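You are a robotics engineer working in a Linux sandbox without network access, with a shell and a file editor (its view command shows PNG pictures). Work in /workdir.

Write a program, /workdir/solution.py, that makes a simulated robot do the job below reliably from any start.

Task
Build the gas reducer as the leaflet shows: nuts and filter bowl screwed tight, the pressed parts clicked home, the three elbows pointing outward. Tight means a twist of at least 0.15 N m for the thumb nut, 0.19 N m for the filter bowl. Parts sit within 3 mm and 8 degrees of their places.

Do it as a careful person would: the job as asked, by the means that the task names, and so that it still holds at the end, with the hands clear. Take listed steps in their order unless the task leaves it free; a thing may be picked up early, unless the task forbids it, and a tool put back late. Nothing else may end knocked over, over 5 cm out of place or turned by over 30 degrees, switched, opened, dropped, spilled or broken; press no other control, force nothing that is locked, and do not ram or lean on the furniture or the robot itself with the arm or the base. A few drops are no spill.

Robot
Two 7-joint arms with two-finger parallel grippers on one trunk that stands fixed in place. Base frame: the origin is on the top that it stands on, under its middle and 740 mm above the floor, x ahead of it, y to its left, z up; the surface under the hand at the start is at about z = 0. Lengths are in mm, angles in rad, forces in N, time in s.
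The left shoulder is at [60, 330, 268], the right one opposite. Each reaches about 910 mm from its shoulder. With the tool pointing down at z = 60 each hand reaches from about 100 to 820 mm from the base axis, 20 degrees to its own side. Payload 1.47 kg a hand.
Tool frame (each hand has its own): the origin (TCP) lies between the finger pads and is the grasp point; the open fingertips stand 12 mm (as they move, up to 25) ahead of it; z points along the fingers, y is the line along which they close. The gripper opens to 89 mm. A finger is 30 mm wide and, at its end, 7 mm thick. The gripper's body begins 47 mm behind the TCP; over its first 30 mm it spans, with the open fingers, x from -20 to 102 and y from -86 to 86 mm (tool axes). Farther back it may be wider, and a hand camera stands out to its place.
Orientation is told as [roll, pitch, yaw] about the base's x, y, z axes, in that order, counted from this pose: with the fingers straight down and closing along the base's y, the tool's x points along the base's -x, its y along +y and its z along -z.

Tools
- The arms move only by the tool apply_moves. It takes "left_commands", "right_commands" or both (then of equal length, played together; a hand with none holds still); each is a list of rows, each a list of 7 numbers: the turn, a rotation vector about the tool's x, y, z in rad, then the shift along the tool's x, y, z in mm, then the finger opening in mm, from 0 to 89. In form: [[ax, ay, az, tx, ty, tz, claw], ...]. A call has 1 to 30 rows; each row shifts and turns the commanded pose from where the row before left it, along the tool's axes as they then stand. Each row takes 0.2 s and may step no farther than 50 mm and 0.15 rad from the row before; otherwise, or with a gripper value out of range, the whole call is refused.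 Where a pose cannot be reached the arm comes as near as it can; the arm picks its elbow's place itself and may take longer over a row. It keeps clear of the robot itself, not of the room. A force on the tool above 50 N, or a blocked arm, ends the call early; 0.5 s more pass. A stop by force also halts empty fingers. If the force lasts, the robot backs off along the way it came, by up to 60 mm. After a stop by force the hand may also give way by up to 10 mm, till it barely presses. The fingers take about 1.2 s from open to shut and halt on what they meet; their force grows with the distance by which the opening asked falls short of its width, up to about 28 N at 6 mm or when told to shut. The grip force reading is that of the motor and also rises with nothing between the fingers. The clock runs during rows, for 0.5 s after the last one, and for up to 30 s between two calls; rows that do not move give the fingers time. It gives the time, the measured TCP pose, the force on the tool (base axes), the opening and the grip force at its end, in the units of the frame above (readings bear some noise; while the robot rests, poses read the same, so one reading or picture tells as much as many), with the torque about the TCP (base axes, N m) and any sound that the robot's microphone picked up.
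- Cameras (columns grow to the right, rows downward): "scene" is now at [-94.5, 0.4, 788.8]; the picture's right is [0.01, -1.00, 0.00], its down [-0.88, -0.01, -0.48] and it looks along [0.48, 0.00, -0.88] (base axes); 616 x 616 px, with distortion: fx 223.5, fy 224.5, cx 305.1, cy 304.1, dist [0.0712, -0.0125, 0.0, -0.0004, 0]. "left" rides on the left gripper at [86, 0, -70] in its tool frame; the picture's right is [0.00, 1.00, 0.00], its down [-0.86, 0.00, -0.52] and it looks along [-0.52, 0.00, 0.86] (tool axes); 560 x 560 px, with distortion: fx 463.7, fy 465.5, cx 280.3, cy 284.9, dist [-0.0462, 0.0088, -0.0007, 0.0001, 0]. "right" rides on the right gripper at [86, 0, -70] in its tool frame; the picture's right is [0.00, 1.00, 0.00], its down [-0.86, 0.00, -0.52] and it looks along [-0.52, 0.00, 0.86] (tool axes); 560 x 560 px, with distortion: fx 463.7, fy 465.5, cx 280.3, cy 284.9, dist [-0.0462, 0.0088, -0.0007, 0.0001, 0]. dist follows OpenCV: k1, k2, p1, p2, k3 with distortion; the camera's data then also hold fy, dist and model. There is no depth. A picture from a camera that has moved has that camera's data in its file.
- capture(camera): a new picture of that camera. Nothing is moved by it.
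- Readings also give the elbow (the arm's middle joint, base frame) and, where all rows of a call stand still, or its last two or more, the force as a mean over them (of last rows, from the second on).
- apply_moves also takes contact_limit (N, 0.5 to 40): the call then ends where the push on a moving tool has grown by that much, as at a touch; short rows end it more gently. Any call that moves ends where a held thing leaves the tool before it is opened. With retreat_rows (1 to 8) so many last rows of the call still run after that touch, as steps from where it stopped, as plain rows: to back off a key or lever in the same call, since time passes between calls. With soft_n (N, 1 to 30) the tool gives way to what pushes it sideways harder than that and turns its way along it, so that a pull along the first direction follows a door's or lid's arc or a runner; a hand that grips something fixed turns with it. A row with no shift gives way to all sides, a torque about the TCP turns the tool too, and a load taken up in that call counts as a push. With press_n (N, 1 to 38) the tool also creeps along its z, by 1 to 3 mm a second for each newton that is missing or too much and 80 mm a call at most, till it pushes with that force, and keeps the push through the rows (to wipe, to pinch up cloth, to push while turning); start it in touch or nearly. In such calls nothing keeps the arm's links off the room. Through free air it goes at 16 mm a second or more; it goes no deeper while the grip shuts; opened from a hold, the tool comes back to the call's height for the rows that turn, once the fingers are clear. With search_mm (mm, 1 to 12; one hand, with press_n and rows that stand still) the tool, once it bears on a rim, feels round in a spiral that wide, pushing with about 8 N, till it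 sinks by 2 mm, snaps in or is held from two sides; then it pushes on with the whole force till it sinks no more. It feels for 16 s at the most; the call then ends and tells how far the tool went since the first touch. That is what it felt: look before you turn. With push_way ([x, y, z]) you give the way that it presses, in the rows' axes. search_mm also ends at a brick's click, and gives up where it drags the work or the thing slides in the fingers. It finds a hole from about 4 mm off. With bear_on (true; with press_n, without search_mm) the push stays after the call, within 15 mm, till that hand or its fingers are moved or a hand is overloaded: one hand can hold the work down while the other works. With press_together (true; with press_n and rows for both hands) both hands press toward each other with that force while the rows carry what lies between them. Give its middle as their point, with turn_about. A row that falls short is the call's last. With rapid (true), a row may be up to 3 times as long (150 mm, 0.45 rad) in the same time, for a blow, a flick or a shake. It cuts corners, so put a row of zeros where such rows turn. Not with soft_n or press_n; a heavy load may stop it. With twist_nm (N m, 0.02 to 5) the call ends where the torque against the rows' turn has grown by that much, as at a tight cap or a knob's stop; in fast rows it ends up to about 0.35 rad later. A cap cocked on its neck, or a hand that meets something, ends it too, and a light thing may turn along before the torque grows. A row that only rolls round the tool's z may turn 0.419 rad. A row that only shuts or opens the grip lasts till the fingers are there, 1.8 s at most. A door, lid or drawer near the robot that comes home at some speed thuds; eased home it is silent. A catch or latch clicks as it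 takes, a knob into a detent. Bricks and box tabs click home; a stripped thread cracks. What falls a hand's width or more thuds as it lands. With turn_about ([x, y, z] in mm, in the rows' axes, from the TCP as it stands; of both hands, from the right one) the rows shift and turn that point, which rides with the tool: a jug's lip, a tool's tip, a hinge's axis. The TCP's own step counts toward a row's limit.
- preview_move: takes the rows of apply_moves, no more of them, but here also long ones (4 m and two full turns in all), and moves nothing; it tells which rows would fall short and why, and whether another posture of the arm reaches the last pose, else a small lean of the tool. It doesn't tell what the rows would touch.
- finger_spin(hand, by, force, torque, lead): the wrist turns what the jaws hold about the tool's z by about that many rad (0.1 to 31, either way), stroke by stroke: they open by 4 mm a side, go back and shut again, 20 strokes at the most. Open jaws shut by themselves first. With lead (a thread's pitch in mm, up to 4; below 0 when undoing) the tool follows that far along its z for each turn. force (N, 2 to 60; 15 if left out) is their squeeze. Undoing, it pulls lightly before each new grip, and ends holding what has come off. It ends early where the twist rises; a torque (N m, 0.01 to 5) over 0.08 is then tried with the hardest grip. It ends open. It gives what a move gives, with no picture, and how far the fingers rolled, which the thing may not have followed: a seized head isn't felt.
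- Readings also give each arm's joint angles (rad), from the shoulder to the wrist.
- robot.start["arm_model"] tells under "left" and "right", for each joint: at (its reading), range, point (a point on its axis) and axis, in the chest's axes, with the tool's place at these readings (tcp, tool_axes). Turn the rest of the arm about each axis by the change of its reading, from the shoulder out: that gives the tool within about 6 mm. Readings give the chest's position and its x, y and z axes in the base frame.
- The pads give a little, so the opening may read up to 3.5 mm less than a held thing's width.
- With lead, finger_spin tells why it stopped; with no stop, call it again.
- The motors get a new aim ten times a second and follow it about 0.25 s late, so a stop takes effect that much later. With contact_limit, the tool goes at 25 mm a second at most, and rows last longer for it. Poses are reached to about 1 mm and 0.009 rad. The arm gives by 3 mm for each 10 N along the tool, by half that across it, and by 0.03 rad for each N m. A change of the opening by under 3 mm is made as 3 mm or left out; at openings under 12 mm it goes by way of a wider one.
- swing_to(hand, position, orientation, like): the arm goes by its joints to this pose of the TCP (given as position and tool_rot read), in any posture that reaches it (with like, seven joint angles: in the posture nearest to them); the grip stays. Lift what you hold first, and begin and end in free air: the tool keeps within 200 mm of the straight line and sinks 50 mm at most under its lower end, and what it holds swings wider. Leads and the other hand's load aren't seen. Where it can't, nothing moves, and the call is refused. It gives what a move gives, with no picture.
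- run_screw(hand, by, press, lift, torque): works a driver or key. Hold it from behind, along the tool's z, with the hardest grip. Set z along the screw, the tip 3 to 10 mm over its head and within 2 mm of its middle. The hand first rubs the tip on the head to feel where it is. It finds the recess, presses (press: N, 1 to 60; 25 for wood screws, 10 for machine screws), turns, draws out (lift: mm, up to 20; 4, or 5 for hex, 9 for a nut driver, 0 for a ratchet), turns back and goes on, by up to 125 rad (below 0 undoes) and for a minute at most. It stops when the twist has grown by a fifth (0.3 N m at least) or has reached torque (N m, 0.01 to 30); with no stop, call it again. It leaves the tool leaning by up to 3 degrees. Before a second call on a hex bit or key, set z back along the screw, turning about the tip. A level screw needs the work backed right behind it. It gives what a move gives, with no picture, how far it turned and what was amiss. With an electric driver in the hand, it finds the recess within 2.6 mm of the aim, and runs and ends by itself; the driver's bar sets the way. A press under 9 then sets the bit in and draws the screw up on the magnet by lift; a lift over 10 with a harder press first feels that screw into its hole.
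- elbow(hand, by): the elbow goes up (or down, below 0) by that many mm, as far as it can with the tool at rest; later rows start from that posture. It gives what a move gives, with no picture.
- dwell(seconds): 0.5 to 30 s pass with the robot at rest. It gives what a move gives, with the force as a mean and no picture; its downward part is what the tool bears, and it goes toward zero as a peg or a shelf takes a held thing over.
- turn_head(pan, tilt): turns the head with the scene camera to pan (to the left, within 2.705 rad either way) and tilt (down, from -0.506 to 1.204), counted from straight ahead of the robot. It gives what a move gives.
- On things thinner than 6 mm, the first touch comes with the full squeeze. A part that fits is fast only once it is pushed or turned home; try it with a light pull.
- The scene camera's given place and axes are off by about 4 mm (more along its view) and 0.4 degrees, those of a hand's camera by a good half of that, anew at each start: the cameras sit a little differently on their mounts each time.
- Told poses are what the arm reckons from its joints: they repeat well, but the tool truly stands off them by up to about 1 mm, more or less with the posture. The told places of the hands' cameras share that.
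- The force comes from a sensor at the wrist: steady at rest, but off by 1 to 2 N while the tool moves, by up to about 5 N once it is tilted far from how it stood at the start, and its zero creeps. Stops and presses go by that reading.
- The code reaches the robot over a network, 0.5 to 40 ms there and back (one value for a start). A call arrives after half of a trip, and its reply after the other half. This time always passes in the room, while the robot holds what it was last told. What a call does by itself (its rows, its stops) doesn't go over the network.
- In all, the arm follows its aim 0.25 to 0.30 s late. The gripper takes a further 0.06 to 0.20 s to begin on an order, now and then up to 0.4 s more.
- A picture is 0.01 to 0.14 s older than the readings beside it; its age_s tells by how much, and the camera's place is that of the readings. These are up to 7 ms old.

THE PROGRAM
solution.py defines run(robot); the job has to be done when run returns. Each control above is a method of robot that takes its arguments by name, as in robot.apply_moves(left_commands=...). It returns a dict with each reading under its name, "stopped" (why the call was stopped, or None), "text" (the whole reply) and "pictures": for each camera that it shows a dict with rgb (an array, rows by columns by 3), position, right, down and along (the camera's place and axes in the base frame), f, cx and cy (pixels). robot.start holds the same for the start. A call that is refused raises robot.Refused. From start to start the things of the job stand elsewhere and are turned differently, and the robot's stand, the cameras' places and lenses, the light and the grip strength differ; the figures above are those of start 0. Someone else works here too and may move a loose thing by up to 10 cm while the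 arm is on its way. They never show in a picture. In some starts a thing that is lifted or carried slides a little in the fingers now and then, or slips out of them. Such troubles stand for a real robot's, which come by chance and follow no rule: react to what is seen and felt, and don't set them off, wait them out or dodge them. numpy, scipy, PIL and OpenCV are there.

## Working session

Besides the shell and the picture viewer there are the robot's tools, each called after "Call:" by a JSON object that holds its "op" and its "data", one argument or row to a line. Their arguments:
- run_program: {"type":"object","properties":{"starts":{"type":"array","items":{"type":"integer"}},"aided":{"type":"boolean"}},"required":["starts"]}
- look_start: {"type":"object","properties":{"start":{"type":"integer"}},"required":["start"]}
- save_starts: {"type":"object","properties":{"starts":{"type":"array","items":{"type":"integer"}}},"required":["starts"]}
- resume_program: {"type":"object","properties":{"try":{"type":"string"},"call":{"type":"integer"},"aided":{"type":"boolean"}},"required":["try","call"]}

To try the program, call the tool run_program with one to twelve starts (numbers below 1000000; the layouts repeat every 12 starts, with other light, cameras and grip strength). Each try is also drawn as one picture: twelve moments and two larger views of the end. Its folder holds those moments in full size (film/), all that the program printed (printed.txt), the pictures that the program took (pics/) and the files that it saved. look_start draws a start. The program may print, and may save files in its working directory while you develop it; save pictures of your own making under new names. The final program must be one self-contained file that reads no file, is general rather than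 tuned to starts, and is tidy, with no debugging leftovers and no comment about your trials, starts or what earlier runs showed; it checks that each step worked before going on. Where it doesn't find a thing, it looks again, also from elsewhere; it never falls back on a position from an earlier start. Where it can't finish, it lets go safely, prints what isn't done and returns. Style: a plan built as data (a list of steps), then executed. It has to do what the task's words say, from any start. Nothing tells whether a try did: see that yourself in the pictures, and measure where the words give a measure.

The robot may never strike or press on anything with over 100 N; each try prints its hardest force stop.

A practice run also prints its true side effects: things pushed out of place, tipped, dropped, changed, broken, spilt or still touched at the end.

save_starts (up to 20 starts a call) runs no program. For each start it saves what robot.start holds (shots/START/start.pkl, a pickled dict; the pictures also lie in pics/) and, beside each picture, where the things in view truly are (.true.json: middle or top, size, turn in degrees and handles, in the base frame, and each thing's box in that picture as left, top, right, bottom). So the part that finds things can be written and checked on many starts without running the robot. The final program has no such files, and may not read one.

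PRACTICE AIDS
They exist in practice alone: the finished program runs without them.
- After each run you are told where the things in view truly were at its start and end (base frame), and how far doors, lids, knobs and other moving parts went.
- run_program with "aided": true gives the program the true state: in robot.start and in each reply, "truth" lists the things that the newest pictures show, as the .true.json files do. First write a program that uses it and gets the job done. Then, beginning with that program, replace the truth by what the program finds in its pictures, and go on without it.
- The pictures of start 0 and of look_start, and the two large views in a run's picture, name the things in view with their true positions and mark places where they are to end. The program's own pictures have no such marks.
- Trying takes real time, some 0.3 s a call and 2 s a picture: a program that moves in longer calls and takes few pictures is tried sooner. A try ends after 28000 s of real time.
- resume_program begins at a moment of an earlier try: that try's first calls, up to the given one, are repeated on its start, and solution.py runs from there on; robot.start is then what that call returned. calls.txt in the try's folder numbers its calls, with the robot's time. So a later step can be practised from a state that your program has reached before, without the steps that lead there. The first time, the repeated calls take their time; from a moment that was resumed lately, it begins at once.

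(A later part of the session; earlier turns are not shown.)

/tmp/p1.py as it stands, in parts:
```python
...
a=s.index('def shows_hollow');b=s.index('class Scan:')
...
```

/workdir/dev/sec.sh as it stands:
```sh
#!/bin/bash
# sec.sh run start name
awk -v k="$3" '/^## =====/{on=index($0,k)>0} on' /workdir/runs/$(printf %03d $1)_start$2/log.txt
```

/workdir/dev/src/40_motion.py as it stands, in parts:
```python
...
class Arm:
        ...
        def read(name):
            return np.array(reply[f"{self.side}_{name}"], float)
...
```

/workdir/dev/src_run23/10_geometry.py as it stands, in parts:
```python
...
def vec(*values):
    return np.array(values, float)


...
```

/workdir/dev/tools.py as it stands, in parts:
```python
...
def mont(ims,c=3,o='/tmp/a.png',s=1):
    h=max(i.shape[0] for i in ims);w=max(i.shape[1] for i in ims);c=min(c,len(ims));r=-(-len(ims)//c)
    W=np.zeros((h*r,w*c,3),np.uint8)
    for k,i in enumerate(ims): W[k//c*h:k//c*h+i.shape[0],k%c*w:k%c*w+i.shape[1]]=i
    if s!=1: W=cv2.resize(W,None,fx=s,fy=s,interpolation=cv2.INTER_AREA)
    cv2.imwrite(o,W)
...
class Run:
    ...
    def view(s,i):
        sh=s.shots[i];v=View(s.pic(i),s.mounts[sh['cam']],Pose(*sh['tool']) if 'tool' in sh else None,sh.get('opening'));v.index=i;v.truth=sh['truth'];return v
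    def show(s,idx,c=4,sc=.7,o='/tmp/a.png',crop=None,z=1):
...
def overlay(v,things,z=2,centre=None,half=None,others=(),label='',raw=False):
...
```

View /tmp/a.png

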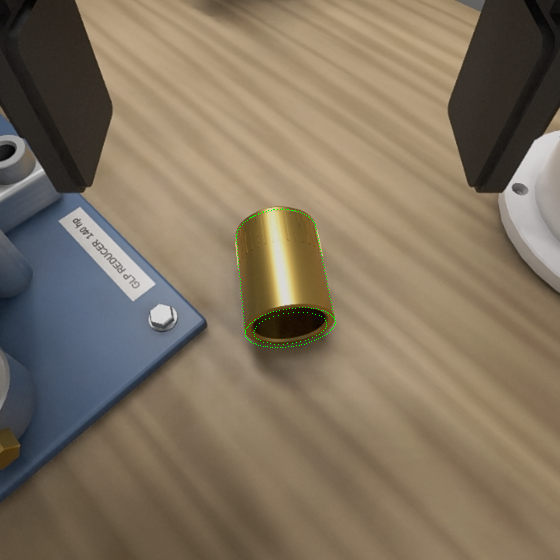

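Call:
{"op": "run_program", "data": {
  "starts": [48,50,51,52,54,55,56,57,69,58],
  "aided": true
}}

```text
start 48: the program ran to its end; ended at 2064 s after 839 calls; force stops 0; side effects: none; picture: runs/030_start48/film.png
truly, at the start (base frame, mm): valve lever middle [279.0, 156.0, 4.0], turned 0.0 degrees; diaphragm middle [293.0, 343.0, 11.0], turned -23.0 degrees; main spring middle [122.0, 28.0, 15.0], turned 141.0 degrees; spring seat middle [405.0, 202.0, 7.0], turned 21.0 degrees; reducer cover middle [482.0, 302.0, 27.0], turned 124.0 degrees; filter element middle [466.0, -63.0, 13.0], turned -42.0 degrees; ring magnet middle [277.0, 230.0, 5.0], turned -80.0 degrees; thumb nut middle [482.0, -165.0, 7.0], turned -111.0 degrees; thumb nut middle [194.0, -399.0, 7.0], turned 75.0 degrees; thumb nut middle [147.0, -79.0, 7.0], turned -150.0 degrees; thumb nut middle [363.0, -329.0, 7.0], turned 129.0 degrees; adjuster cap middle [427.0, -161.0, 7.0], turned -120.0 degrees; filter bowl middle [202.0, 18.0, 19.0], turned 166.0 degrees; water elbow middle [475.0, -340.0, 9.0], turned 113.0 degrees; water elbow middle [378.0, -392.0, 9.0], turned 137.0 degrees; gas elbow middle [402.0, -248.0, 8.0], turned 23.0 degrees
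truly, at the end (base frame, mm): reducer cover middle [346.0, 0.0, 86.0], turned 90.0 degrees; thumb nut middle [384.0, 39.0, 73.0], turned -113.0 degrees; thumb nut middle [384.0, -39.0, 73.0], turned 93.0 degrees; thumb nut middle [306.0, -39.0, 73.0], turned -161.0 degrees; thumb nut middle [306.0, 39.0, 73.0], turned 110.0 degrees; adjuster cap middle [346.0, 0.0, 111.0], turned -150.0 degrees; filter bowl middle [345.0, 88.0, 57.0], turned 15.0 degrees; water elbow middle [368.0, -90.0, 49.0], turned -86.0 degrees; water elbow middle [324.0, -90.0, 49.0], turned -87.0 degrees; gas elbow middle [263.0, 0.0, 49.0], turned -89.0 degrees; temperature sensor middle [417.0, -17.0, 50.0], turned -124.0 degrees; inlet bung middle [417.0, 19.0, 44.0], turned -70.0 degrees
valve lever: the valve lever is no longer where it was
The gas reducer is built.
real 2529s, in calls 2290s, pictures 168

start 50: the program ran to its end; ended at 2007 s after 754 calls; force stops 0; side effects: none; picture: runs/030_start50/film.png
truly, at the start (base frame, mm): valve pin middle [371.0, 149.0, 7.0], turned -117.0 degrees; valve lever middle [233.0, 196.0, 4.0], turned 89.0 degrees; diaphragm middle [113.0, 215.0, 11.0], turned 148.0 degrees; main spring middle [262.0, 451.0, 15.0], turned -22.0 degrees; spring seat middle [402.0, 219.0, 7.0], turned 108.0 degrees; reducer cover middle [286.0, 334.0, 27.0], turned -92.0 degrees; filter element middle [210.0, 132.0, 13.0], turned -57.0 degrees; ring magnet middle [197.0, 32.0, 5.0], turned 129.0 degrees; thumb nut middle [127.0, 45.0, 7.0], turned 8.0 degrees; thumb nut middle [188.0, -105.0, 7.0], turned -28.0 degrees; thumb nut middle [469.0, -87.0, 7.0], turned 152.0 degrees; thumb nut middle [106.0, -61.0, 7.0], turned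 163.0 degrees; adjuster cap middle [460.0, 181.0, 7.0], turned 158.0 degrees; filter bowl middle [520.0, 277.0, 19.0], turned 161.0 degrees; water elbow middle [486.0, -331.0, 9.0], turned -69.0 degrees; water elbow middle [437.0, -148.0, 9.0], turned -151.0 degrees
truly, at the end (base frame, mm): reducer cover middle [345.0, -1.0, 86.0], turned -90.0 degrees; thumb nut middle [306.0, 39.0, 73.0], turned -8.0 degrees; thumb nut middle [306.0, -39.0, 73.0], turned -41.0 degrees; thumb nut middle [384.0, 39.0, 73.0], turned 134.0 degrees; thumb nut middle [384.0, -39.0, 73.0], turned 143.0 degrees; adjuster cap middle [345.0, -1.0, 111.0], turned 145.0 degrees; filter bowl middle [345.0, 88.0, 57.0], turned -27.0 degrees; water elbow middle [323.0, -90.0, 49.0], turned -90.0 degrees; water elbow middle [367.0, -90.0, 49.0], turned -88.0 degrees; gas elbow middle [263.0, 0.0, 49.0], turned -90.0 degrees; temperature sensor middle [417.0, -17.0, 50.0], turned -142.0 degrees; inlet bung middle [417.0, 19.0, 45.0], turned -73.0 degrees
The gas reducer is built.
real 2444s, in calls 2258s, pictures 145

start 51: the program ran to its end; ended at 2597 s after 1083 calls; force stops 0; side effects: none; picture: runs/030_start51/film.png
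truly, at the start (base frame, mm): valve pin middle [387.0, 286.0, 7.0], turned -27.0 degrees; valve lever middle [175.0, 300.0, 4.0], turned 175.0 degrees; diaphragm middle [220.0, 470.0, 11.0], turned 126.0 degrees; main spring middle [466.0, 154.0, 15.0], turned 151.0 degrees; spring seat middle [337.0, 313.0, 7.0], turned -76.0 degrees; reducer cover middle [358.0, 522.0, 27.0], turned -62.0 degrees; filter element middle [368.0, 387.0, 13.0], turned 39.0 degrees; ring magnet middle [435.0, 313.0, 5.0], turned -144.0 degrees; thumb nut middle [363.0, -229.0, 7.0], turned -166.0 degrees; thumb nut middle [368.0, -79.0, 7.0], turned 166.0 degrees; thumb nut middle [347.0, -312.0, 7.0], turned 166.0 degrees; thumb nut middle [372.0, -130.0, 7.0], turned -100.0 degrees; adjuster cap middle [477.0, 51.0, 7.0], turned 84.0 degrees; filter bowl middle [472.0, 421.0, 19.0], turned 179.0 degrees; water elbow middle [147.0, -139.0, 9.0], turned -121.0 degrees; water elbow middle [439.0, -77.0, 9.0], turned -119.0 degrees
truly, at the end (base frame, mm): reducer cover middle [346.0, 99.0, 86.0], turned -90.0 degrees; thumb nut middle [306.0, 139.0, 73.0], turned 176.0 degrees; thumb nut middle [384.0, 139.0, 73.0], turned 167.0 degrees; thumb nut middle [384.0, 61.0, 73.0], turned 152.0 degrees; thumb nut middle [306.0, 61.0, 73.0], turned -113.0 degrees; adjuster cap middle [346.0, 99.0, 111.0], turned 85.0 degrees; filter bowl middle [345.0, 188.0, 57.0], turned 72.0 degrees; water elbow middle [367.0, 10.0, 49.0], turned -92.0 degrees; water elbow middle [270.0, -75.0, 23.0], turned -135.0 degrees; gas elbow middle [263.0, 100.0, 49.0], turned -91.0 degrees; temperature sensor middle [417.0, 83.0, 50.0], turned -150.0 degrees; inlet bung middle [417.0, 119.0, 44.0], turned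 37.0 degrees
gas elbow: the gas elbow slipped out of the fingers
water elbow: the water elbow slipped out of the fingers
water elbow: no water elbow is to be seen
water elbow: no water elbow is to be seen
water elbow: no water elbow is to be seen
water elbow: no water elbow is to be seen
water elbow: no water elbow is to be seen
Not done: water elbow
real 3118s, in calls 2804s, pictures 240

start 52: the program ran to its end; ended at 2022 s after 767 calls; force stops 0; side effects: none; picture: runs/030_start52/film.png
truly, at the start (base frame, mm): valve pin middle [431.0, 526.0, 7.0], turned 172.0 degrees; valve lever middle [262.0, 381.0, 4.0], turned 83.0 degrees; diaphragm middle [254.0, 494.0, 11.0], turned 110.0 degrees; main spring middle [195.0, 83.0, 15.0], turned 133.0 degrees; spring seat middle [164.0, 558.0, 7.0], turned 165.0 degrees; reducer cover middle [341.0, 652.0, 27.0], turned 143.0 degrees; filter element middle [154.0, 441.0, 13.0], turned -13.0 degrees; ring magnet middle [437.0, 438.0, 5.0], turned -14.0 degrees; thumb nut middle [373.0, -151.0, 7.0], turned 161.0 degrees; thumb nut middle [191.0, -210.0, 7.0], turned 102.0 degrees; thumb nut middle [370.0, 32.0, 7.0], turned -48.0 degrees; thumb nut middle [457.0, 120.0, 7.0], turned 31.0 degrees; adjuster cap middle [442.0, -44.0, 7.0], turned -32.0 degrees; filter bowl middle [370.0, 413.0, 19.0], turned -35.0 degrees; water elbow middle [180.0, -27.0, 9.0], turned 83.0 degrees; water elbow middle [229.0, 168.0, 9.0], turned -84.0 degrees
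truly, at the end (base frame, mm): reducer cover middle [346.0, 199.0, 86.0], turned 90.0 degrees; thumb nut middle [306.0, 239.0, 73.0], turned 146.0 degrees; thumb nut middle [384.0, 161.0, 73.0], turned 89.0 degrees; thumb nut middle [306.0, 161.0, 73.0], turned -59.0 degrees; thumb nut middle [384.0, 239.0, 73.0], turned 110.0 degrees; adjuster cap middle [346.0, 199.0, 111.0], turned -2.0 degrees; filter bowl middle [345.0, 288.0, 57.0], turned 3.0 degrees; water elbow middle [323.0, 110.0, 49.0], turned -88.0 degrees; water elbow middle [367.0, 110.0, 49.0], turned -91.0 degrees; gas elbow middle [263.0, 200.0, 49.0], turned -92.0 degrees; temperature sensor middle [417.0, 183.0, 50.0], turned -146.0 degrees; inlet bung middle [417.0, 218.0, 45.0], turned 33.0 degrees
inlet bung: the inlet bung is no longer where it was
gas elbow: the gas elbow sits askew in the fingers
The gas reducer is built.
real 2535s, in calls 2323s, pictures 150

start 54: the program ran to its end; ended at 2040 s after 795 calls; force stops 0; side effects: none; picture: runs/030_start54/film.png
truly, at the start (base frame, mm): valve pin middle [345.0, 267.0, 7.0], turned 179.0 degrees; valve lever middle [97.0, 220.0, 4.0], turned -69.0 degrees; diaphragm middle [142.0, 127.0, 11.0], turned 129.0 degrees; main spring middle [386.0, -187.0, 15.0], turned 12.0 degrees; spring seat middle [33.0, 189.0, 7.0], turned -140.0 degrees; reducer cover middle [328.0, 413.0, 27.0], turned -25.0 degrees; filter element middle [357.0, 218.0, 13.0], turned 23.0 degrees; ring magnet middle [522.0, 265.0, 5.0], turned -71.0 degrees; thumb nut middle [428.0, -229.0, 7.0], turned -84.0 degrees; thumb nut middle [521.0, -306.0, 7.0], turned 123.0 degrees; thumb nut middle [418.0, -286.0, 7.0], turned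 -175.0 degrees; thumb nut middle [134.0, -1.0, 7.0], turned -20.0 degrees; adjuster cap middle [519.0, -362.0, 7.0], turned -65.0 degrees; filter bowl middle [475.0, 117.0, 19.0], turned 113.0 degrees; water elbow middle [385.0, -364.0, 9.0], turned 23.0 degrees; water elbow middle [351.0, -292.0, 9.0], turned -139.0 degrees
truly, at the end (base frame, mm): reducer cover middle [345.0, 0.0, 86.0], turned -90.0 degrees; thumb nut middle [306.0, -39.0, 73.0], turned -90.0 degrees; thumb nut middle [384.0, -39.0, 73.0], turned 115.0 degrees; thumb nut middle [306.0, 39.0, 73.0], turned 171.0 degrees; thumb nut middle [384.0, 39.0, 73.0], turned -29.0 degrees; adjuster cap middle [345.0, 0.0, 111.0], turned -65.0 degrees; filter bowl middle [345.0, 88.0, 57.0], turned 131.0 degrees; water elbow middle [323.0, -90.0, 49.0], turned -88.0 degrees; water elbow middle [367.0, -90.0, 49.0], turned -89.0 degrees; gas elbow middle [263.0, 0.0, 49.0], turned -88.0 degrees; temperature sensor middle [417.0, -17.0, 50.0], turned -160.0 degrees; inlet bung middle [417.0, 19.0, 44.0], turned -44.0 degrees
The gas reducer is built.
real 2533s, in calls 2352s, pictures 152

start 55: the program ran to its end; ended at 1908 s after 737 calls; force stops 0; side effects: none; picture: runs/030_start55/film.png
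truly, at the start (base frame, mm): valve pin middle [376.0, 339.0, 7.0], turned 37.0 degrees; valve lever middle [355.0, 282.0, 4.0], turned 11.0 degrees; diaphragm middle [293.0, 415.0, 11.0], turned 30.0 degrees; main spring middle [424.0, 549.0, 15.0], turned 50.0 degrees; spring seat middle [427.0, 310.0, 7.0], turned 3.0 degrees; reducer cover middle [545.0, 422.0, 27.0], turned -178.0 degrees; filter element middle [200.0, 89.0, 13.0], turned 81.0 degrees; ring magnet middle [152.0, 301.0, 5.0], turned -90.0 degrees; thumb nut middle [401.0, -268.0, 7.0], turned -23.0 degrees; thumb nut middle [481.0, 32.0, 7.0], turned 161.0 degrees; thumb nut middle [387.0, -109.0, 7.0], turned -127.0 degrees; thumb nut middle [372.0, -372.0, 7.0], turned -156.0 degrees; adjuster cap middle [260.0, -280.0, 7.0], turned -161.0 degrees; filter bowl middle [218.0, 234.0, 19.0], turned 52.0 degrees; water elbow middle [426.0, -165.0, 9.0], turned 50.0 degrees; water elbow middle [521.0, -208.0, 9.0], turned 51.0 degrees
truly, at the end (base frame, mm): reducer cover middle [346.0, 100.0, 86.0], turned 180.0 degrees; thumb nut middle [306.0, 139.0, 73.0], turned -39.0 degrees; thumb nut middle [384.0, 139.0, 73.0], turned 142.0 degrees; thumb nut middle [306.0, 61.0, 73.0], turned -125.0 degrees; thumb nut middle [384.0, 61.0, 73.0], turned -172.0 degrees; adjuster cap middle [346.0, 100.0, 111.0], turned -147.0 degrees; filter bowl middle [345.0, 188.0, 57.0], turned 31.0 degrees; water elbow middle [367.0, 10.0, 49.0], turned -88.0 degrees; water elbow middle [324.0, 10.0, 49.0], turned -87.0 degrees; gas elbow middle [263.0, 100.0, 49.0], turned -91.0 degrees; temperature sensor middle [417.0, 83.0, 50.0], turned -145.0 degrees; inlet bung middle [417.0, 119.0, 44.0], turned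 32.0 degrees
ring magnet: the ring magnet cannot be reached from above
The gas reducer is built.
real 2400s, in calls 2184s, pictures 143

start 56: the program ran to its end; ended at 2053 s after 784 calls; force stops 0; side effects: none; picture: runs/030_start56/film.png
truly, at the start (base frame, mm): valve pin middle [480.0, 212.0, 7.0], turned 0.0 degrees; spring seat middle [358.0, 420.0, 7.0], turned 88.0 degrees; reducer cover middle [418.0, 520.0, 27.0], turned -80.0 degrees; filter element middle [463.0, 291.0, 13.0], turned -76.0 degrees; ring magnet middle [399.0, 367.0, 5.0], turned -12.0 degrees; thumb nut middle [63.0, 164.0, 7.0], turned -51.0 degrees; thumb nut middle [361.0, -123.0, 7.0], turned -69.0 degrees; thumb nut middle [375.0, -78.0, 7.0], turned -91.0 degrees; thumb nut middle [360.0, 11.0, 7.0], turned 91.0 degrees; adjuster cap middle [408.0, -155.0, 7.0], turned 20.0 degrees; filter bowl middle [556.0, 485.0, 19.0], turned -88.0 degrees; water elbow middle [141.0, -77.0, 9.0], turned 87.0 degrees; water elbow middle [182.0, 198.0, 9.0], turned 174.0 degrees; gas elbow middle [482.0, -228.0, 8.0], turned -92.0 degrees; temperature sensor middle [125.0, 154.0, 8.0], turned 11.0 degrees; inlet bung middle [216.0, 124.0, 9.0], turned 121.0 degrees
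truly, at the end (base frame, mm): reducer cover middle [345.0, 200.0, 86.0], turned -90.0 degrees; thumb nut middle [306.0, 161.0, 73.0], turned -34.0 degrees; thumb nut middle [306.0, 239.0, 73.0], turned -83.0 degrees; thumb nut middle [384.0, 161.0, 73.0], turned -157.0 degrees; thumb nut middle [384.0, 239.0, 73.0], turned 82.0 degrees; adjuster cap middle [345.0, 200.0, 111.0], turned 20.0 degrees; filter bowl middle [345.0, 288.0, 57.0], turned 16.0 degrees; water elbow middle [323.0, 110.0, 49.0], turned -92.0 degrees; water elbow middle [367.0, 110.0, 49.0], turned -90.0 degrees; gas elbow middle [263.0, 200.0, 49.0], turned -90.0 degrees; temperature sensor middle [417.0, 183.0, 50.0], turned -160.0 degrees; inlet bung middle [417.0, 219.0, 44.0], turned -74.0 degrees
filter element: the filter element is no longer where it was
The gas reducer is built.
real 2543s, in calls 2334s, pictures 156

start 57: the program ran to its end; ended at 2136 s after 836 calls; force stops 0; side effects: none; picture: runs/030_start57/film.png
truly, at the start (base frame, mm): valve pin middle [344.0, 345.0, 7.0], turned 179.0 degrees; valve lever middle [387.0, 261.0, 4.0], turned -89.0 degrees; main spring middle [147.0, 108.0, 15.0], turned 16.0 degrees; spring seat middle [191.0, 257.0, 7.0], turned 176.0 degrees; reducer cover middle [450.0, 483.0, 27.0], turned 87.0 degrees; filter element middle [269.0, 301.0, 13.0], turned -74.0 degrees; ring magnet middle [211.0, 157.0, 5.0], turned 125.0 degrees; thumb nut middle [475.0, 98.0, 7.0], turned 177.0 degrees; thumb nut middle [511.0, -314.0, 7.0], turned -95.0 degrees; thumb nut middle [360.0, -109.0, 7.0], turned -96.0 degrees; thumb nut middle [28.0, -134.0, 7.0], turned 58.0 degrees; adjuster cap middle [149.0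, 6.0, 7.0], turned 122.0 degrees; filter bowl middle [471.0, -2.0, 19.0], turned 146.0 degrees; water elbow middle [453.0, -87.0, 9.0], turned 10.0 degrees; water elbow middle [327.0, -24.0, 12.0], turned 80.0 degrees; gas elbow middle [193.0, -317.0, 8.0], turned 25.0 degrees
truly, at the end (base frame, mm): reducer cover middle [346.0, 99.0, 86.0], turned 90.0 degrees; thumb nut middle [384.0, 139.0, 73.0], turned 174.0 degrees; thumb nut middle [384.0, 61.0, 73.0], turned -106.0 degrees; thumb nut middle [306.0, 61.0, 73.0], turned -135.0 degrees; thumb nut middle [306.0, 139.0, 73.0], turned 38.0 degrees; adjuster cap middle [346.0, 99.0, 111.0], turned 121.0 degrees; filter bowl middle [345.0, 188.0, 57.0], turned -12.0 degrees; water elbow middle [323.0, 10.0, 49.0], turned -87.0 degrees; water elbow middle [367.0, 10.0, 49.0], turned -89.0 degrees; gas elbow middle [263.0, 100.0, 49.0], turned -92.0 degrees; temperature sensor middle [417.0, 83.0, 50.0], turned -159.0 degrees; inlet bung middle [417.0, 119.0, 45.0], turned -168.0 degrees
thumb nut: the thumb nut is no longer where it was
water elbow: the water elbow is no longer where it was
The gas reducer is built.
real 2676s, in calls 2417s, pictures 159

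start 69: the program ran to its end; ended at 2127 s after 910 calls; force stops 0; side effects: none; picture: runs/030_start69/film.png
truly, at the start (base frame, mm): valve pin middle [344.0, 345.0, 7.0], turned 179.0 degrees; valve lever middle [387.0, 261.0, 4.0], turned -89.0 degrees; main spring middle [147.0, 108.0, 15.0], turned 16.0 degrees; spring seat middle [191.0, 257.0, 7.0], turned 176.0 degrees; reducer cover middle [450.0, 483.0, 27.0], turned 87.0 degrees; filter element middle [269.0, 301.0, 13.0], turned -74.0 degrees; ring magnet middle [211.0, 157.0, 5.0], turned 125.0 degrees; thumb nut middle [475.0, 98.0, 7.0], turned 177.0 degrees; thumb nut middle [511.0, -314.0, 7.0], turned -95.0 degrees; thumb nut middle [360.0, -109.0, 7.0], turned -96.0 degrees; thumb nut middle [28.0, -134.0, 7.0], turned 58.0 degrees; adjuster cap middle [149.0, 6.0, 7.0], turned 122.0 degrees; filter bowl middle [471.0, -2.0, 19.0], turned 146.0 degrees; water elbow middle [453.0, -87.0, 9.0], turned 10.0 degrees; water elbow middle [327.0, -24.0, 12.0], turned 80.0 degrees; gas elbow middle [193.0, -317.0, 8.0], turned 25.0 degrees
truly, at the end (base frame, mm): reducer cover middle [344.0, 100.0, 86.0], turned 90.0 degrees; filter element middle [269.0, 301.0, 13.0], turned -74.0 degrees; ring magnet middle [211.0, 157.0, 5.0], turned 125.0 degrees; thumb nut middle [374.0, 63.0, 76.0], turned -85.0 degrees; thumb nut middle [306.0, 139.0, 73.0], turned -116.0 degrees; thumb nut middle [384.0, 139.0, 73.0], turned -105.0 degrees; thumb nut middle [306.0, 61.0, 73.0], turned 41.0 degrees; adjuster cap middle [149.0, 6.0, 7.0], turned 122.0 degrees; filter bowl middle [471.0, -2.0, 19.0], turned 146.0 degrees; water elbow middle [453.0, -87.0, 9.0], turned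 10.0 degrees; water elbow middle [327.0, -24.0, 12.0], turned 80.0 degrees; gas elbow middle [193.0, -317.0, 8.0], turned 25.0 degrees; temperature sensor middle [417.0, 83.0, 50.0], turned -156.0 degrees; inlet bung middle [417.0, 119.0, 44.0], turned 80.0 degrees
diaphragm: the diaphragm is no longer where it was
cover: the cover slipped out of the fingers
thumb nut: the thumb nut slipped out of the fingers over its place
thumb nut: the thumb nut does not show in its place
thumb nut: the thumb nut does not show in its place
thumb nut: no thumb nut is to be seen
thumb nut: no thumb nut is to be seen
thumb nut: no thumb nut is to be seen
thumb nut: no thumb nut is to be seen
Not done: thumb nut, adjuster cap, filter element, ring magnet, filter bowl, gas elbow, water elbow, water elbow
real 2541s, in calls 2143s, pictures 221

start 58: the program ran to its end; ended at 2252 s after 883 calls; force stops 0; side effects: none; picture: runs/030_start58/film.png
truly, at the start (base frame, mm): valve pin middle [294.0, 261.0, 7.0], turned -162.0 degrees; valve lever middle [236.0, 369.0, 4.0], turned -12.0 degrees; diaphragm middle [137.0, -4.0, 11.0], turned 91.0 degrees; main spring middle [467.0, -47.0, 15.0], turned 76.0 degrees; spring seat middle [397.0, 267.0, 7.0], turned 27.0 degrees; reducer cover middle [149.0, 137.0, 27.0], turned -139.0 degrees; filter element middle [369.0, 130.0, 13.0], turned 31.0 degrees; ring magnet middle [349.0, 244.0, 5.0], turned -78.0 degrees; thumb nut middle [197.0, -120.0, 7.0], turned 34.0 degrees; thumb nut middle [442.0, -248.0, 7.0], turned 167.0 degrees; thumb nut middle [420.0, -313.0, 7.0], turned -122.0 degrees; thumb nut middle [146.0, -194.0, 7.0], turned -107.0 degrees; adjuster cap middle [234.0, -465.0, 7.0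], turned 46.0 degrees; filter bowl middle [533.0, 179.0, 19.0], turned 126.0 degrees; water elbow middle [206.0, -400.0, 9.0], turned -173.0 degrees; water elbow middle [356.0, -537.0, 9.0], turned -90.0 degrees
truly, at the end (base frame, mm): reducer cover middle [345.0, -50.0, 86.0], turned -90.0 degrees; thumb nut middle [384.0, -11.0, 73.0], turned -15.0 degrees; thumb nut middle [384.0, -89.0, 73.0], turned -64.0 degrees; thumb nut middle [306.0, -11.0, 73.0], turned -122.0 degrees; thumb nut middle [306.0, -89.0, 73.0], turned -119.0 degrees; adjuster cap middle [345.0, -50.0, 111.0], turned 76.0 degrees; filter bowl middle [345.0, 38.0, 57.0], turned -11.0 degrees; water elbow middle [367.0, -140.0, 49.0], turned -91.0 degrees; water elbow middle [323.0, -140.0, 49.0], turned -88.0 degrees; gas elbow middle [263.0, -50.0, 49.0], turned -91.0 degrees; temperature sensor middle [417.0, -67.0, 50.0], turned -74.0 degrees; inlet bung middle [417.0, -31.0, 44.0], turned 64.0 degrees
diaphragm: the diaphragm is no longer where it was
thumb nut: the thumb nut slipped out of the fingers
The gas reducer is built.
real 2799s, in calls 2567s, pictures 168
```

```bash
cd /workdir && dev/sec.sh 30 51 "water elbow" | grep '##\|capture' | grep -v '## body' | cut -c1-130 | sed -n '20,70p'; dev/sec.sh 30 69 "thumb nut" | awk '/slipped/{on=1} on' | grep '##\|capture' | grep -v '## body' | cut -c1-170 | head -70
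```

```text
## between [ 146.62 -139.85    8.57] up [-0.08  1.    0.04] off [0.73 0.54 0.16]
## width 0.3
719 tNone capture {'camera':'left'} -> #144 
## hold [-0.12  0.07  0.24] [-0.08  0.32 -0.03] 0.73
## hold [-0.16  0.06  0.43] [-0.49  1.31  0.08] 0.77
## touch True [-0.33  0.08  4.74]
## search [-0.88  0.19 -0.43] : it sank and bears again, or is held from two sides; the comm
## relaxed [-0.88  0.19 -0.43] [-0.1  0.5  1. ]
726 tNone capture {'camera':'left'} -> #145 
## measure 1 [-0.11 -0.16  1.29] [0.06 0.2 ] yaw -23.2 0.65 626
729 tNone capture {'camera':'left'} -> #146 
737 tNone capture {'camera':'left'} -> #147 
## measure 1 [-0.01 -0.04  1.1 ] [ 0.41 -0.35] yaw -1.6 0.61 633
740 tNone capture {'camera':'left'} -> #148 
## top 1.74
## pressed 12 1.44 [-1.6  2.2 13.3] 0
## pressed 18 1.34 [-2.2  3.4 18.8] 0
## pressed 24 0.34 [-3.3  5.6 26.4] 1
754 tNone capture {'camera':'left'} -> #149 
## measure 1 [0.07 0.09 0.49] [ 0.29 -0.12] yaw -2.2 0.7 620
## ===== water elbow
757 tNone capture {'camera':'left'} -> #150 
## seen
760 tNone capture {'camera':'left'} -> #151 
## seen
763 tNone capture {'camera':'left'} -> #152 
## seen
766 tNone capture {'camera':'left'} -> #153 
## seen
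769 tNone capture {'camera':'left'} -> #154 
## seen
772 tNone capture {'camera':'left'} -> #155 
## seen
776 tNone capture {'camera':'left'} -> #156 
## seen
779 tNone capture {'camera':'left'} -> #157 
## seen
785 tNone capture {'camera':'right'} -> #158 
## seen
788 tNone capture {'camera':'right'} -> #159 
## seen
791 tNone capture {'camera':'right'} -> #160 
## seen
794 tNone capture {'camera':'right'} -> #161 
## seen
799 tNone capture {'camera':'left'} -> #162 
## seen filter element[762. 454.]0?
802 tNone capture {'camera':'left'} -> #163 
## seen
805 tNone capture {'camera':'left'} -> #164 
## seen
## thumb nut: the thumb nut slipped out of the fingers over its place
353 tNone capture {'camera':'left'} -> #78 
## measure 1 [ 0.05  0.08 -1.53] [0.1  0.02] yaw -15.0 0.21 510
356 tNone capture {'camera':'left'} -> #79 
## measure 2 [ 0.05  0.08 -1.53] [0.1  0.01] yaw -15.0 0.22 886
359 tNone capture {'camera':'left'} -> #80 
## measure 3 [ 0.04  0.1  -1.48] [0.09 0.04] yaw -15.0 0.23 1262
## thumb nut: the thumb nut does not show in its place
## ===== thumb nut
362 tNone capture {'camera':'left'} -> #81 
## seen water elbow[453. -88.]0 filter bowl[464.  -9.]-0? thumb nut[ 360. -109.]1 water elbow[326. -24.]0
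## move left yaw -3.14 tilt 0.0 open 34.1 to [384. 138.  72.] yaw -3.14 tries 1 price 2.1 effort 0.0 sprawl 0.19 0.09
366 tNone capture {'camera':'left'} -> #82 
## there [ 0.09 -0.31  0.  ] 0.86 0.89
369 tNone capture {'camera':'left'} -> #83 
## there [0.31 0.37 0.  ] 0.8 0.83
## between [ 359.62 -109.51    6.18] up [ 0. -0.  1.] off [-0.19  0.11 -0.39]
## width 0.0
374 tNone capture {'camera':'left'} -> #84 
## hold [-0.58  0.2   0.09] [0.01 0.49 0.  ] 0.87
## hold [-0.46  0.15 -0.  ] [-0.19  1.44 -0.  ] 0.89
## touch True [ 0.24 -0.15  0.74]
## search [ 2.51 -0.03 -0.15] : it sank and bears again, or is held from two sides; the comm
## relaxed [ 2.51 -0.03 -0.15] [0.1 0.1 0.1]
381 tNone capture {'camera':'left'} -> #85 
## measure 1 [-0.05  0.06  5.99] [-0.26  0.03] yaw 2.0 0.91 472
384 tNone capture {'camera':'left'} -> #86 
## spun [-0.3  -0.06  2.89] 19.897 None
## spun [-0.5   0.05  1.19] 15.359 None
## spun [-0.7   0.55  2.29] 2.845 the twist at the wrist rose to the torque asked for
## spun [ 1.    0.34 -0.81] 0.017 the twist at the wrist rose to the torque asked for
396 tNone capture {'camera':'left'} -> #87 
## measure 1 [-0.03  0.11  0.05] [-0.21  0.03] yaw 2.0 0.87 480
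## ===== thumb nut
399 tNone capture {'camera':'left'} -> #88 
## seen thumb nut[  28. -135.]1
## no move 0
## move left yaw -3.14 tilt -0.3 open 34.1 to [480. 419.   0.] yaw -3.14 tries 1 price 8.6 effort 1.5 sprawl 0.23 0.51
403 tNone capture {'camera':'left'} -> #89 
## there [-0.98 -0.21  0.  ] 0.86 0.86
406 tNone capture {'camera':'left'} -> #90 
## there [0.59 0.13 0.  ] 0.79 0.83
## between [  26.94 -134.8     6.34] up [ 0. -0.  1.] off [0.81 0.24 0.1 ]
## width -0.6
411 tNone capture {'camera':'left'} -> #91 
## hold [ 0.18 -0.08  0.17] [ 0.01  0.57 -0.  ] 0.86
## hold [ 0.49 -0.08 -0.15] [ 0.16  1.12 -0.  ] 0.86
419 tNone capture {'camera':'left'} -> #92 
## seen thumb nut[481. 419.]1 spring seat[276. 301.]0?
## move left yaw -4.19 tilt 0.0 open 34.1 to [307.  60.  72.] yaw -4.19 tries 1 price 2.2 effort 0.1 sprawl 0.16 0.08
423 tNone capture {'camera':'left'} -> #93 
## there [-0.15  0.03  0.  ] 0.88 0.9
426 tNone capture {'camera':'left'} -> #94 
## there [ 0.62 -0.38  0.  ] 0.82 0.84
## between [480.69 419.09   6.04] up [ 0. -0.  1.] off [-0.45 -0.24 -0.29]
## width -1.8
431 tNone capture {'camera':'left'} -> #95 
## hold [0.28 0.25 0.2 ] [ 0.    0.49 -0.  ] 0.88
## hold [ 0.69  0.24 -0.17] [ 0.05  1.05 -0.  ] 0.9
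## touch True [-0.29 -0.09  0.2 ]
## search [-0.15 -0.15  0.1 ] : it sank and bears again, or is held from two sides; the comm
## relaxed [-0.15 -0.15  0.1 ] [ 0.6 -0.3  0.5]
438 tNone capture {'camera':'left'} -> #96 
## measure 1 [-0.02 -0.12  6.37] [-0.16  0.24] yaw -0.1 0.88 477
441 tNone capture {'camera':'left'} -> #97 
## spun [-0.34 -0.3   4.27] 18.326 None
## spun [-0.64 -0.5   1.47] 18.151 None
## spun [-0.04 -0.   -0.83] 1.396 the twist at the wrist rose to the torque asked for
## spun [-0.34  0.2   0.77] 0.175 the twist at the wrist rose to the torque asked for
453 tNone capture {'camera':'left'} -> #98 
```

```bash
cd /workdir && dev/sec.sh 30 69 "thumb nut" | awk '/#98/{on=1} on' | grep '##\|capture' | grep -v '## body' | cut -c1-170 | head -40; python3 - <<'EOF'
exec(open('/workdir/dev/tools.py').read())
r=Run(30,51); r.show([150,151,152,153],c=4,sc=.75,o='/tmp/b.png')
r=Run(30,69); r.show([78,79,80,103],c=4,sc=.75,o='/tmp/c.png')
cv2.imwrite('/tmp/a.png',np.vstack([cv2.imread('/tmp/b.png'),cv2.imread('/tmp/c.png')]))
EOF
```

```text
453 tNone capture {'camera':'left'} -> #98 
## measure 1 [-0.17 -0.06  0.01] [-0.06  0.26] yaw -0.1 0.89 478
## ===== thumb nut
458 tNone capture {'camera':'right'} -> #99 
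## seen thumb nut[ 512. -314.]1 water elbow[454. -79.]0?
## move right yaw -2.36 tilt 0.0 open 34.1 to [306. 138.  72.] yaw -2.35 tries 1 price 2.1 effort 0.0 sprawl 0.13 0.39
462 tNone capture {'camera':'right'} -> #100 
## there [-0.34  0.66  0.  ] 0.89 0.89
465 tNone capture {'camera':'right'} -> #101 
## there [0.44 0.27 0.  ] 0.75 0.84
## between [ 511.54 -313.41    6.06] up [0. 0. 1.] off [-0.07  0.68 -0.18]
## width 0.0
470 tNone capture {'camera':'right'} -> #102 
## hold [0.06 0.1  0.37] [ 0.    0.59 -0.  ] 0.9
## hold [0.28 0.09 0.24] [0.07 1.18 0.  ] 0.91
## touch True [0.04 0.04 0.83]
## search [0.12 0.12 0.72] ): it sank and bears again, or is held from two sides; the com
## relaxed [0.12 0.12 0.72] [0.2 0.6 0.6]
477 tNone capture {'camera':'right'} -> #103 
## measure 1 [-0.14 -0.14  5.43] [-0.13 -0.28] yaw 0.2 0.87 473
480 tNone capture {'camera':'right'} -> #104 
## spun [-0.62 -0.21  2.03] 17.977 None
## spun [-0.42 -0.01 -2.17] 18.151 None
## spun [-0.82  0.29 -0.87] 1.396 the twist at the wrist rose to the torque asked for
## spun [-0.02 -0.11  0.13] 0.017 the twist at the wrist rose to the torque asked for
492 tNone capture {'camera':'right'} -> #105 
## measure 1 [-0.03  0.01 -0.11] [-0.2  -0.12] yaw 0.2 0.85 478
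## ===== thumb nut
495 tNone capture {'camera':'right'} -> #106 
## seen filter bowl[471.  -1.]-0 water elbow[454. -87.]0 water elbow[327. -23.]0 ring magnet[212. 157.]1 thumb nut[475.  77.]1
498 tNone capture {'camera':'right'} -> #107 
## seen filter bowl[470.   0.]-0? thumb nut[476.  80.]1 water elbow[453. -86.]0? ring magnet[320. -36.]1
## move right yaw -1.05 tilt 0.0 open 34.1 to [384.  62.  71.] yaw -1.05 tries 1 price 2.4 effort 0.4 sprawl 0.27 0.19
502 tNone capture {'camera':'right'} -> #108 
## there [-2.18  0.26  0.  ] 0.67 0.8
505 tNone capture {'camera':'right'} -> #109 
## there [-0.44  0.81  0.  ] 0.46 0.71
## between [474.12  79.91   6.39] up [0. 0. 1.] off [-0.17  0.1  -0.09]
## width 0.0
510 tNone capture {'camera':'right'} -> #110 
```

View /tmp/a.png

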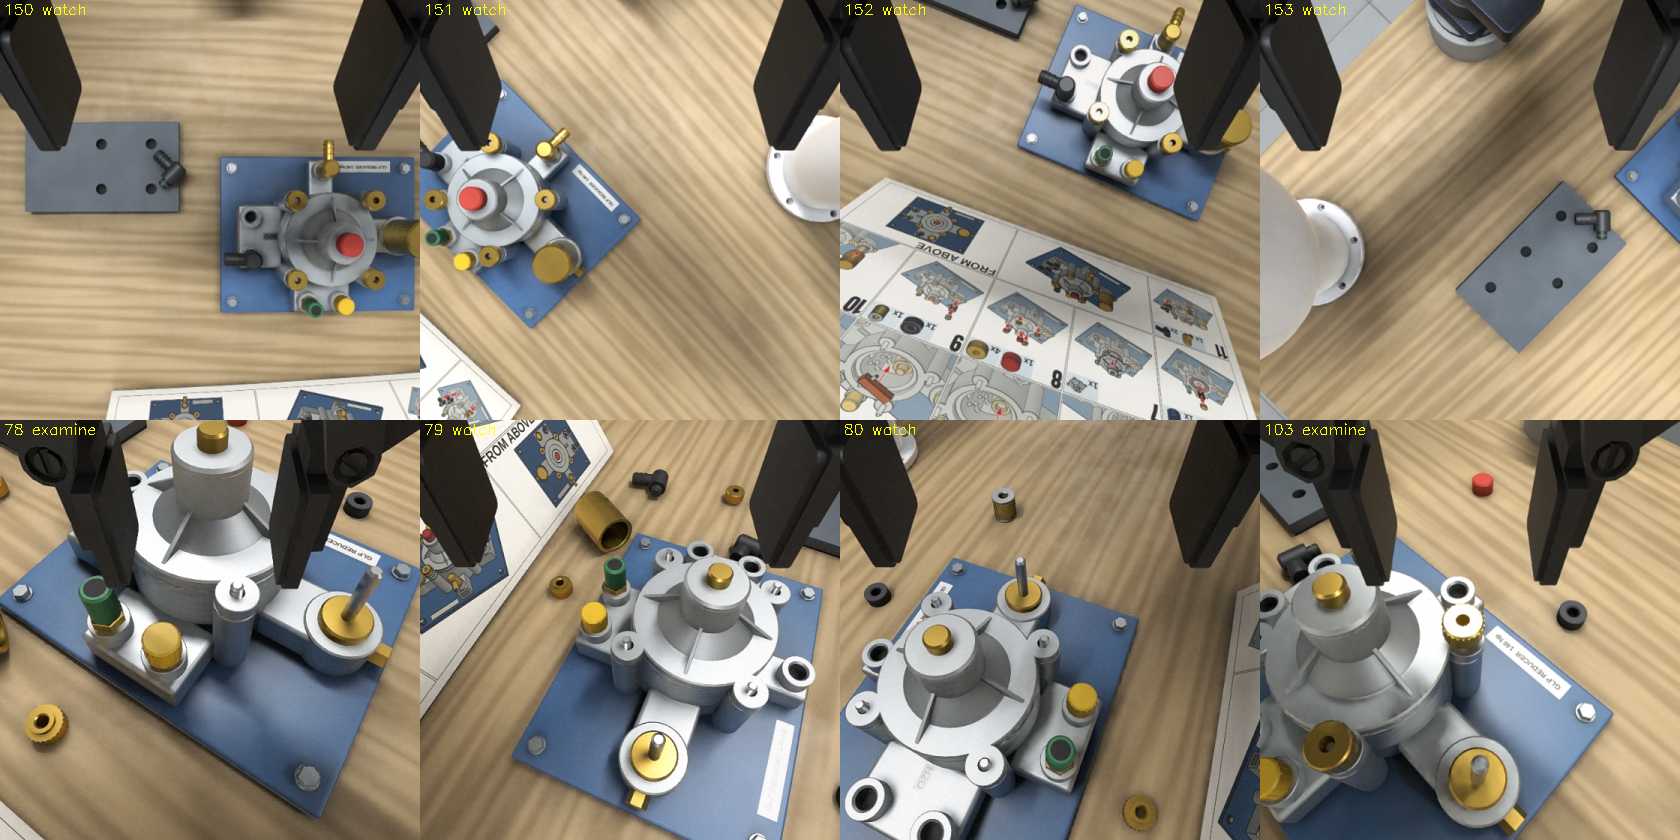

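```bash
cd /workdir && dev/sec.sh 30 69 "thumb nut" | awk '/#110/{on=1} on' | grep '##\|capture' | grep -v '## body' | cut -c1-170 | head -22; python3 - <<'EOF'
exec(open('/workdir/dev/tools.py').read())
r=Run(30,69); ims=[]
for i,c in ((78,(475,80,6)),(107,(475,80,6)),(108,(475,80,6)),(109,(475,80,6)),(110,(384,62,95)),(111,(378,62,75)),(112,(378,62,75)),(113,(378,62,75)),(100,(512,-314,6)),(101,(512,-314,6))):
    ims.append(overlay(r.view(i),[],2.4,vec(*c),70,label=str(i)))
mont(ims,5)
EOF
```

```text
510 tNone capture {'camera':'right'} -> #110 
## hold [0.48 0.26 0.4 ] [0.   0.19 0.  ] 0.53
## hold [-0.47  0.29  2.05] [-0.01  2.4   0.01] 0.73
## touch True [-0.28  0.78  1.4 ]
## search [-7.97  1.21 -1.1 ] 
## relaxed [-8.45  0.63 -1.1 ] [-0.4  0.3  0.2]
520 tNone capture {'camera':'right'} -> #111 
## measure 1 [-0.03  0.02  6.92] [-0.02  0.  ] yaw 0.1 0.17 471
523 tNone capture {'camera':'right'} -> #112 
## measure 2 [-0.99  0.35 -0.67] [-9.43  4.73] yaw -0.4 0.31 843
526 tNone capture {'camera':'right'} -> #113 
## measure 3 [ 0.06  0.03 -1.03] [-0.02 -0.05] yaw 0.1 0.28 1207
## thumb nut: the thumb nut does not show in its place
## ===== thumb nut
529 tNone capture {'camera':'right'} -> #114 
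## seen filter bowl[471.  -2.]-0 water elbow[453. -87.]0 water elbow[327. -23.]0 ring magnet[212. 157.]1?
532 tNone capture {'camera':'right'} -> #115 
## seen filter bowl[470.  -0.]-0? water elbow[338. -30.]0? spring seat[363.  43.]0 ring magnet[212. 158.]1
535 tNone capture {'camera':'right'} -> #116 
## seen adjuster cap[149.   7.]1 filter element[269. 300.]1? ring magnet[211. 157.]1
538 tNone capture {'camera':'right'} -> #117 
## seen filter bowl[471.  -3.]-0 water elbow[454. -88.]0
```

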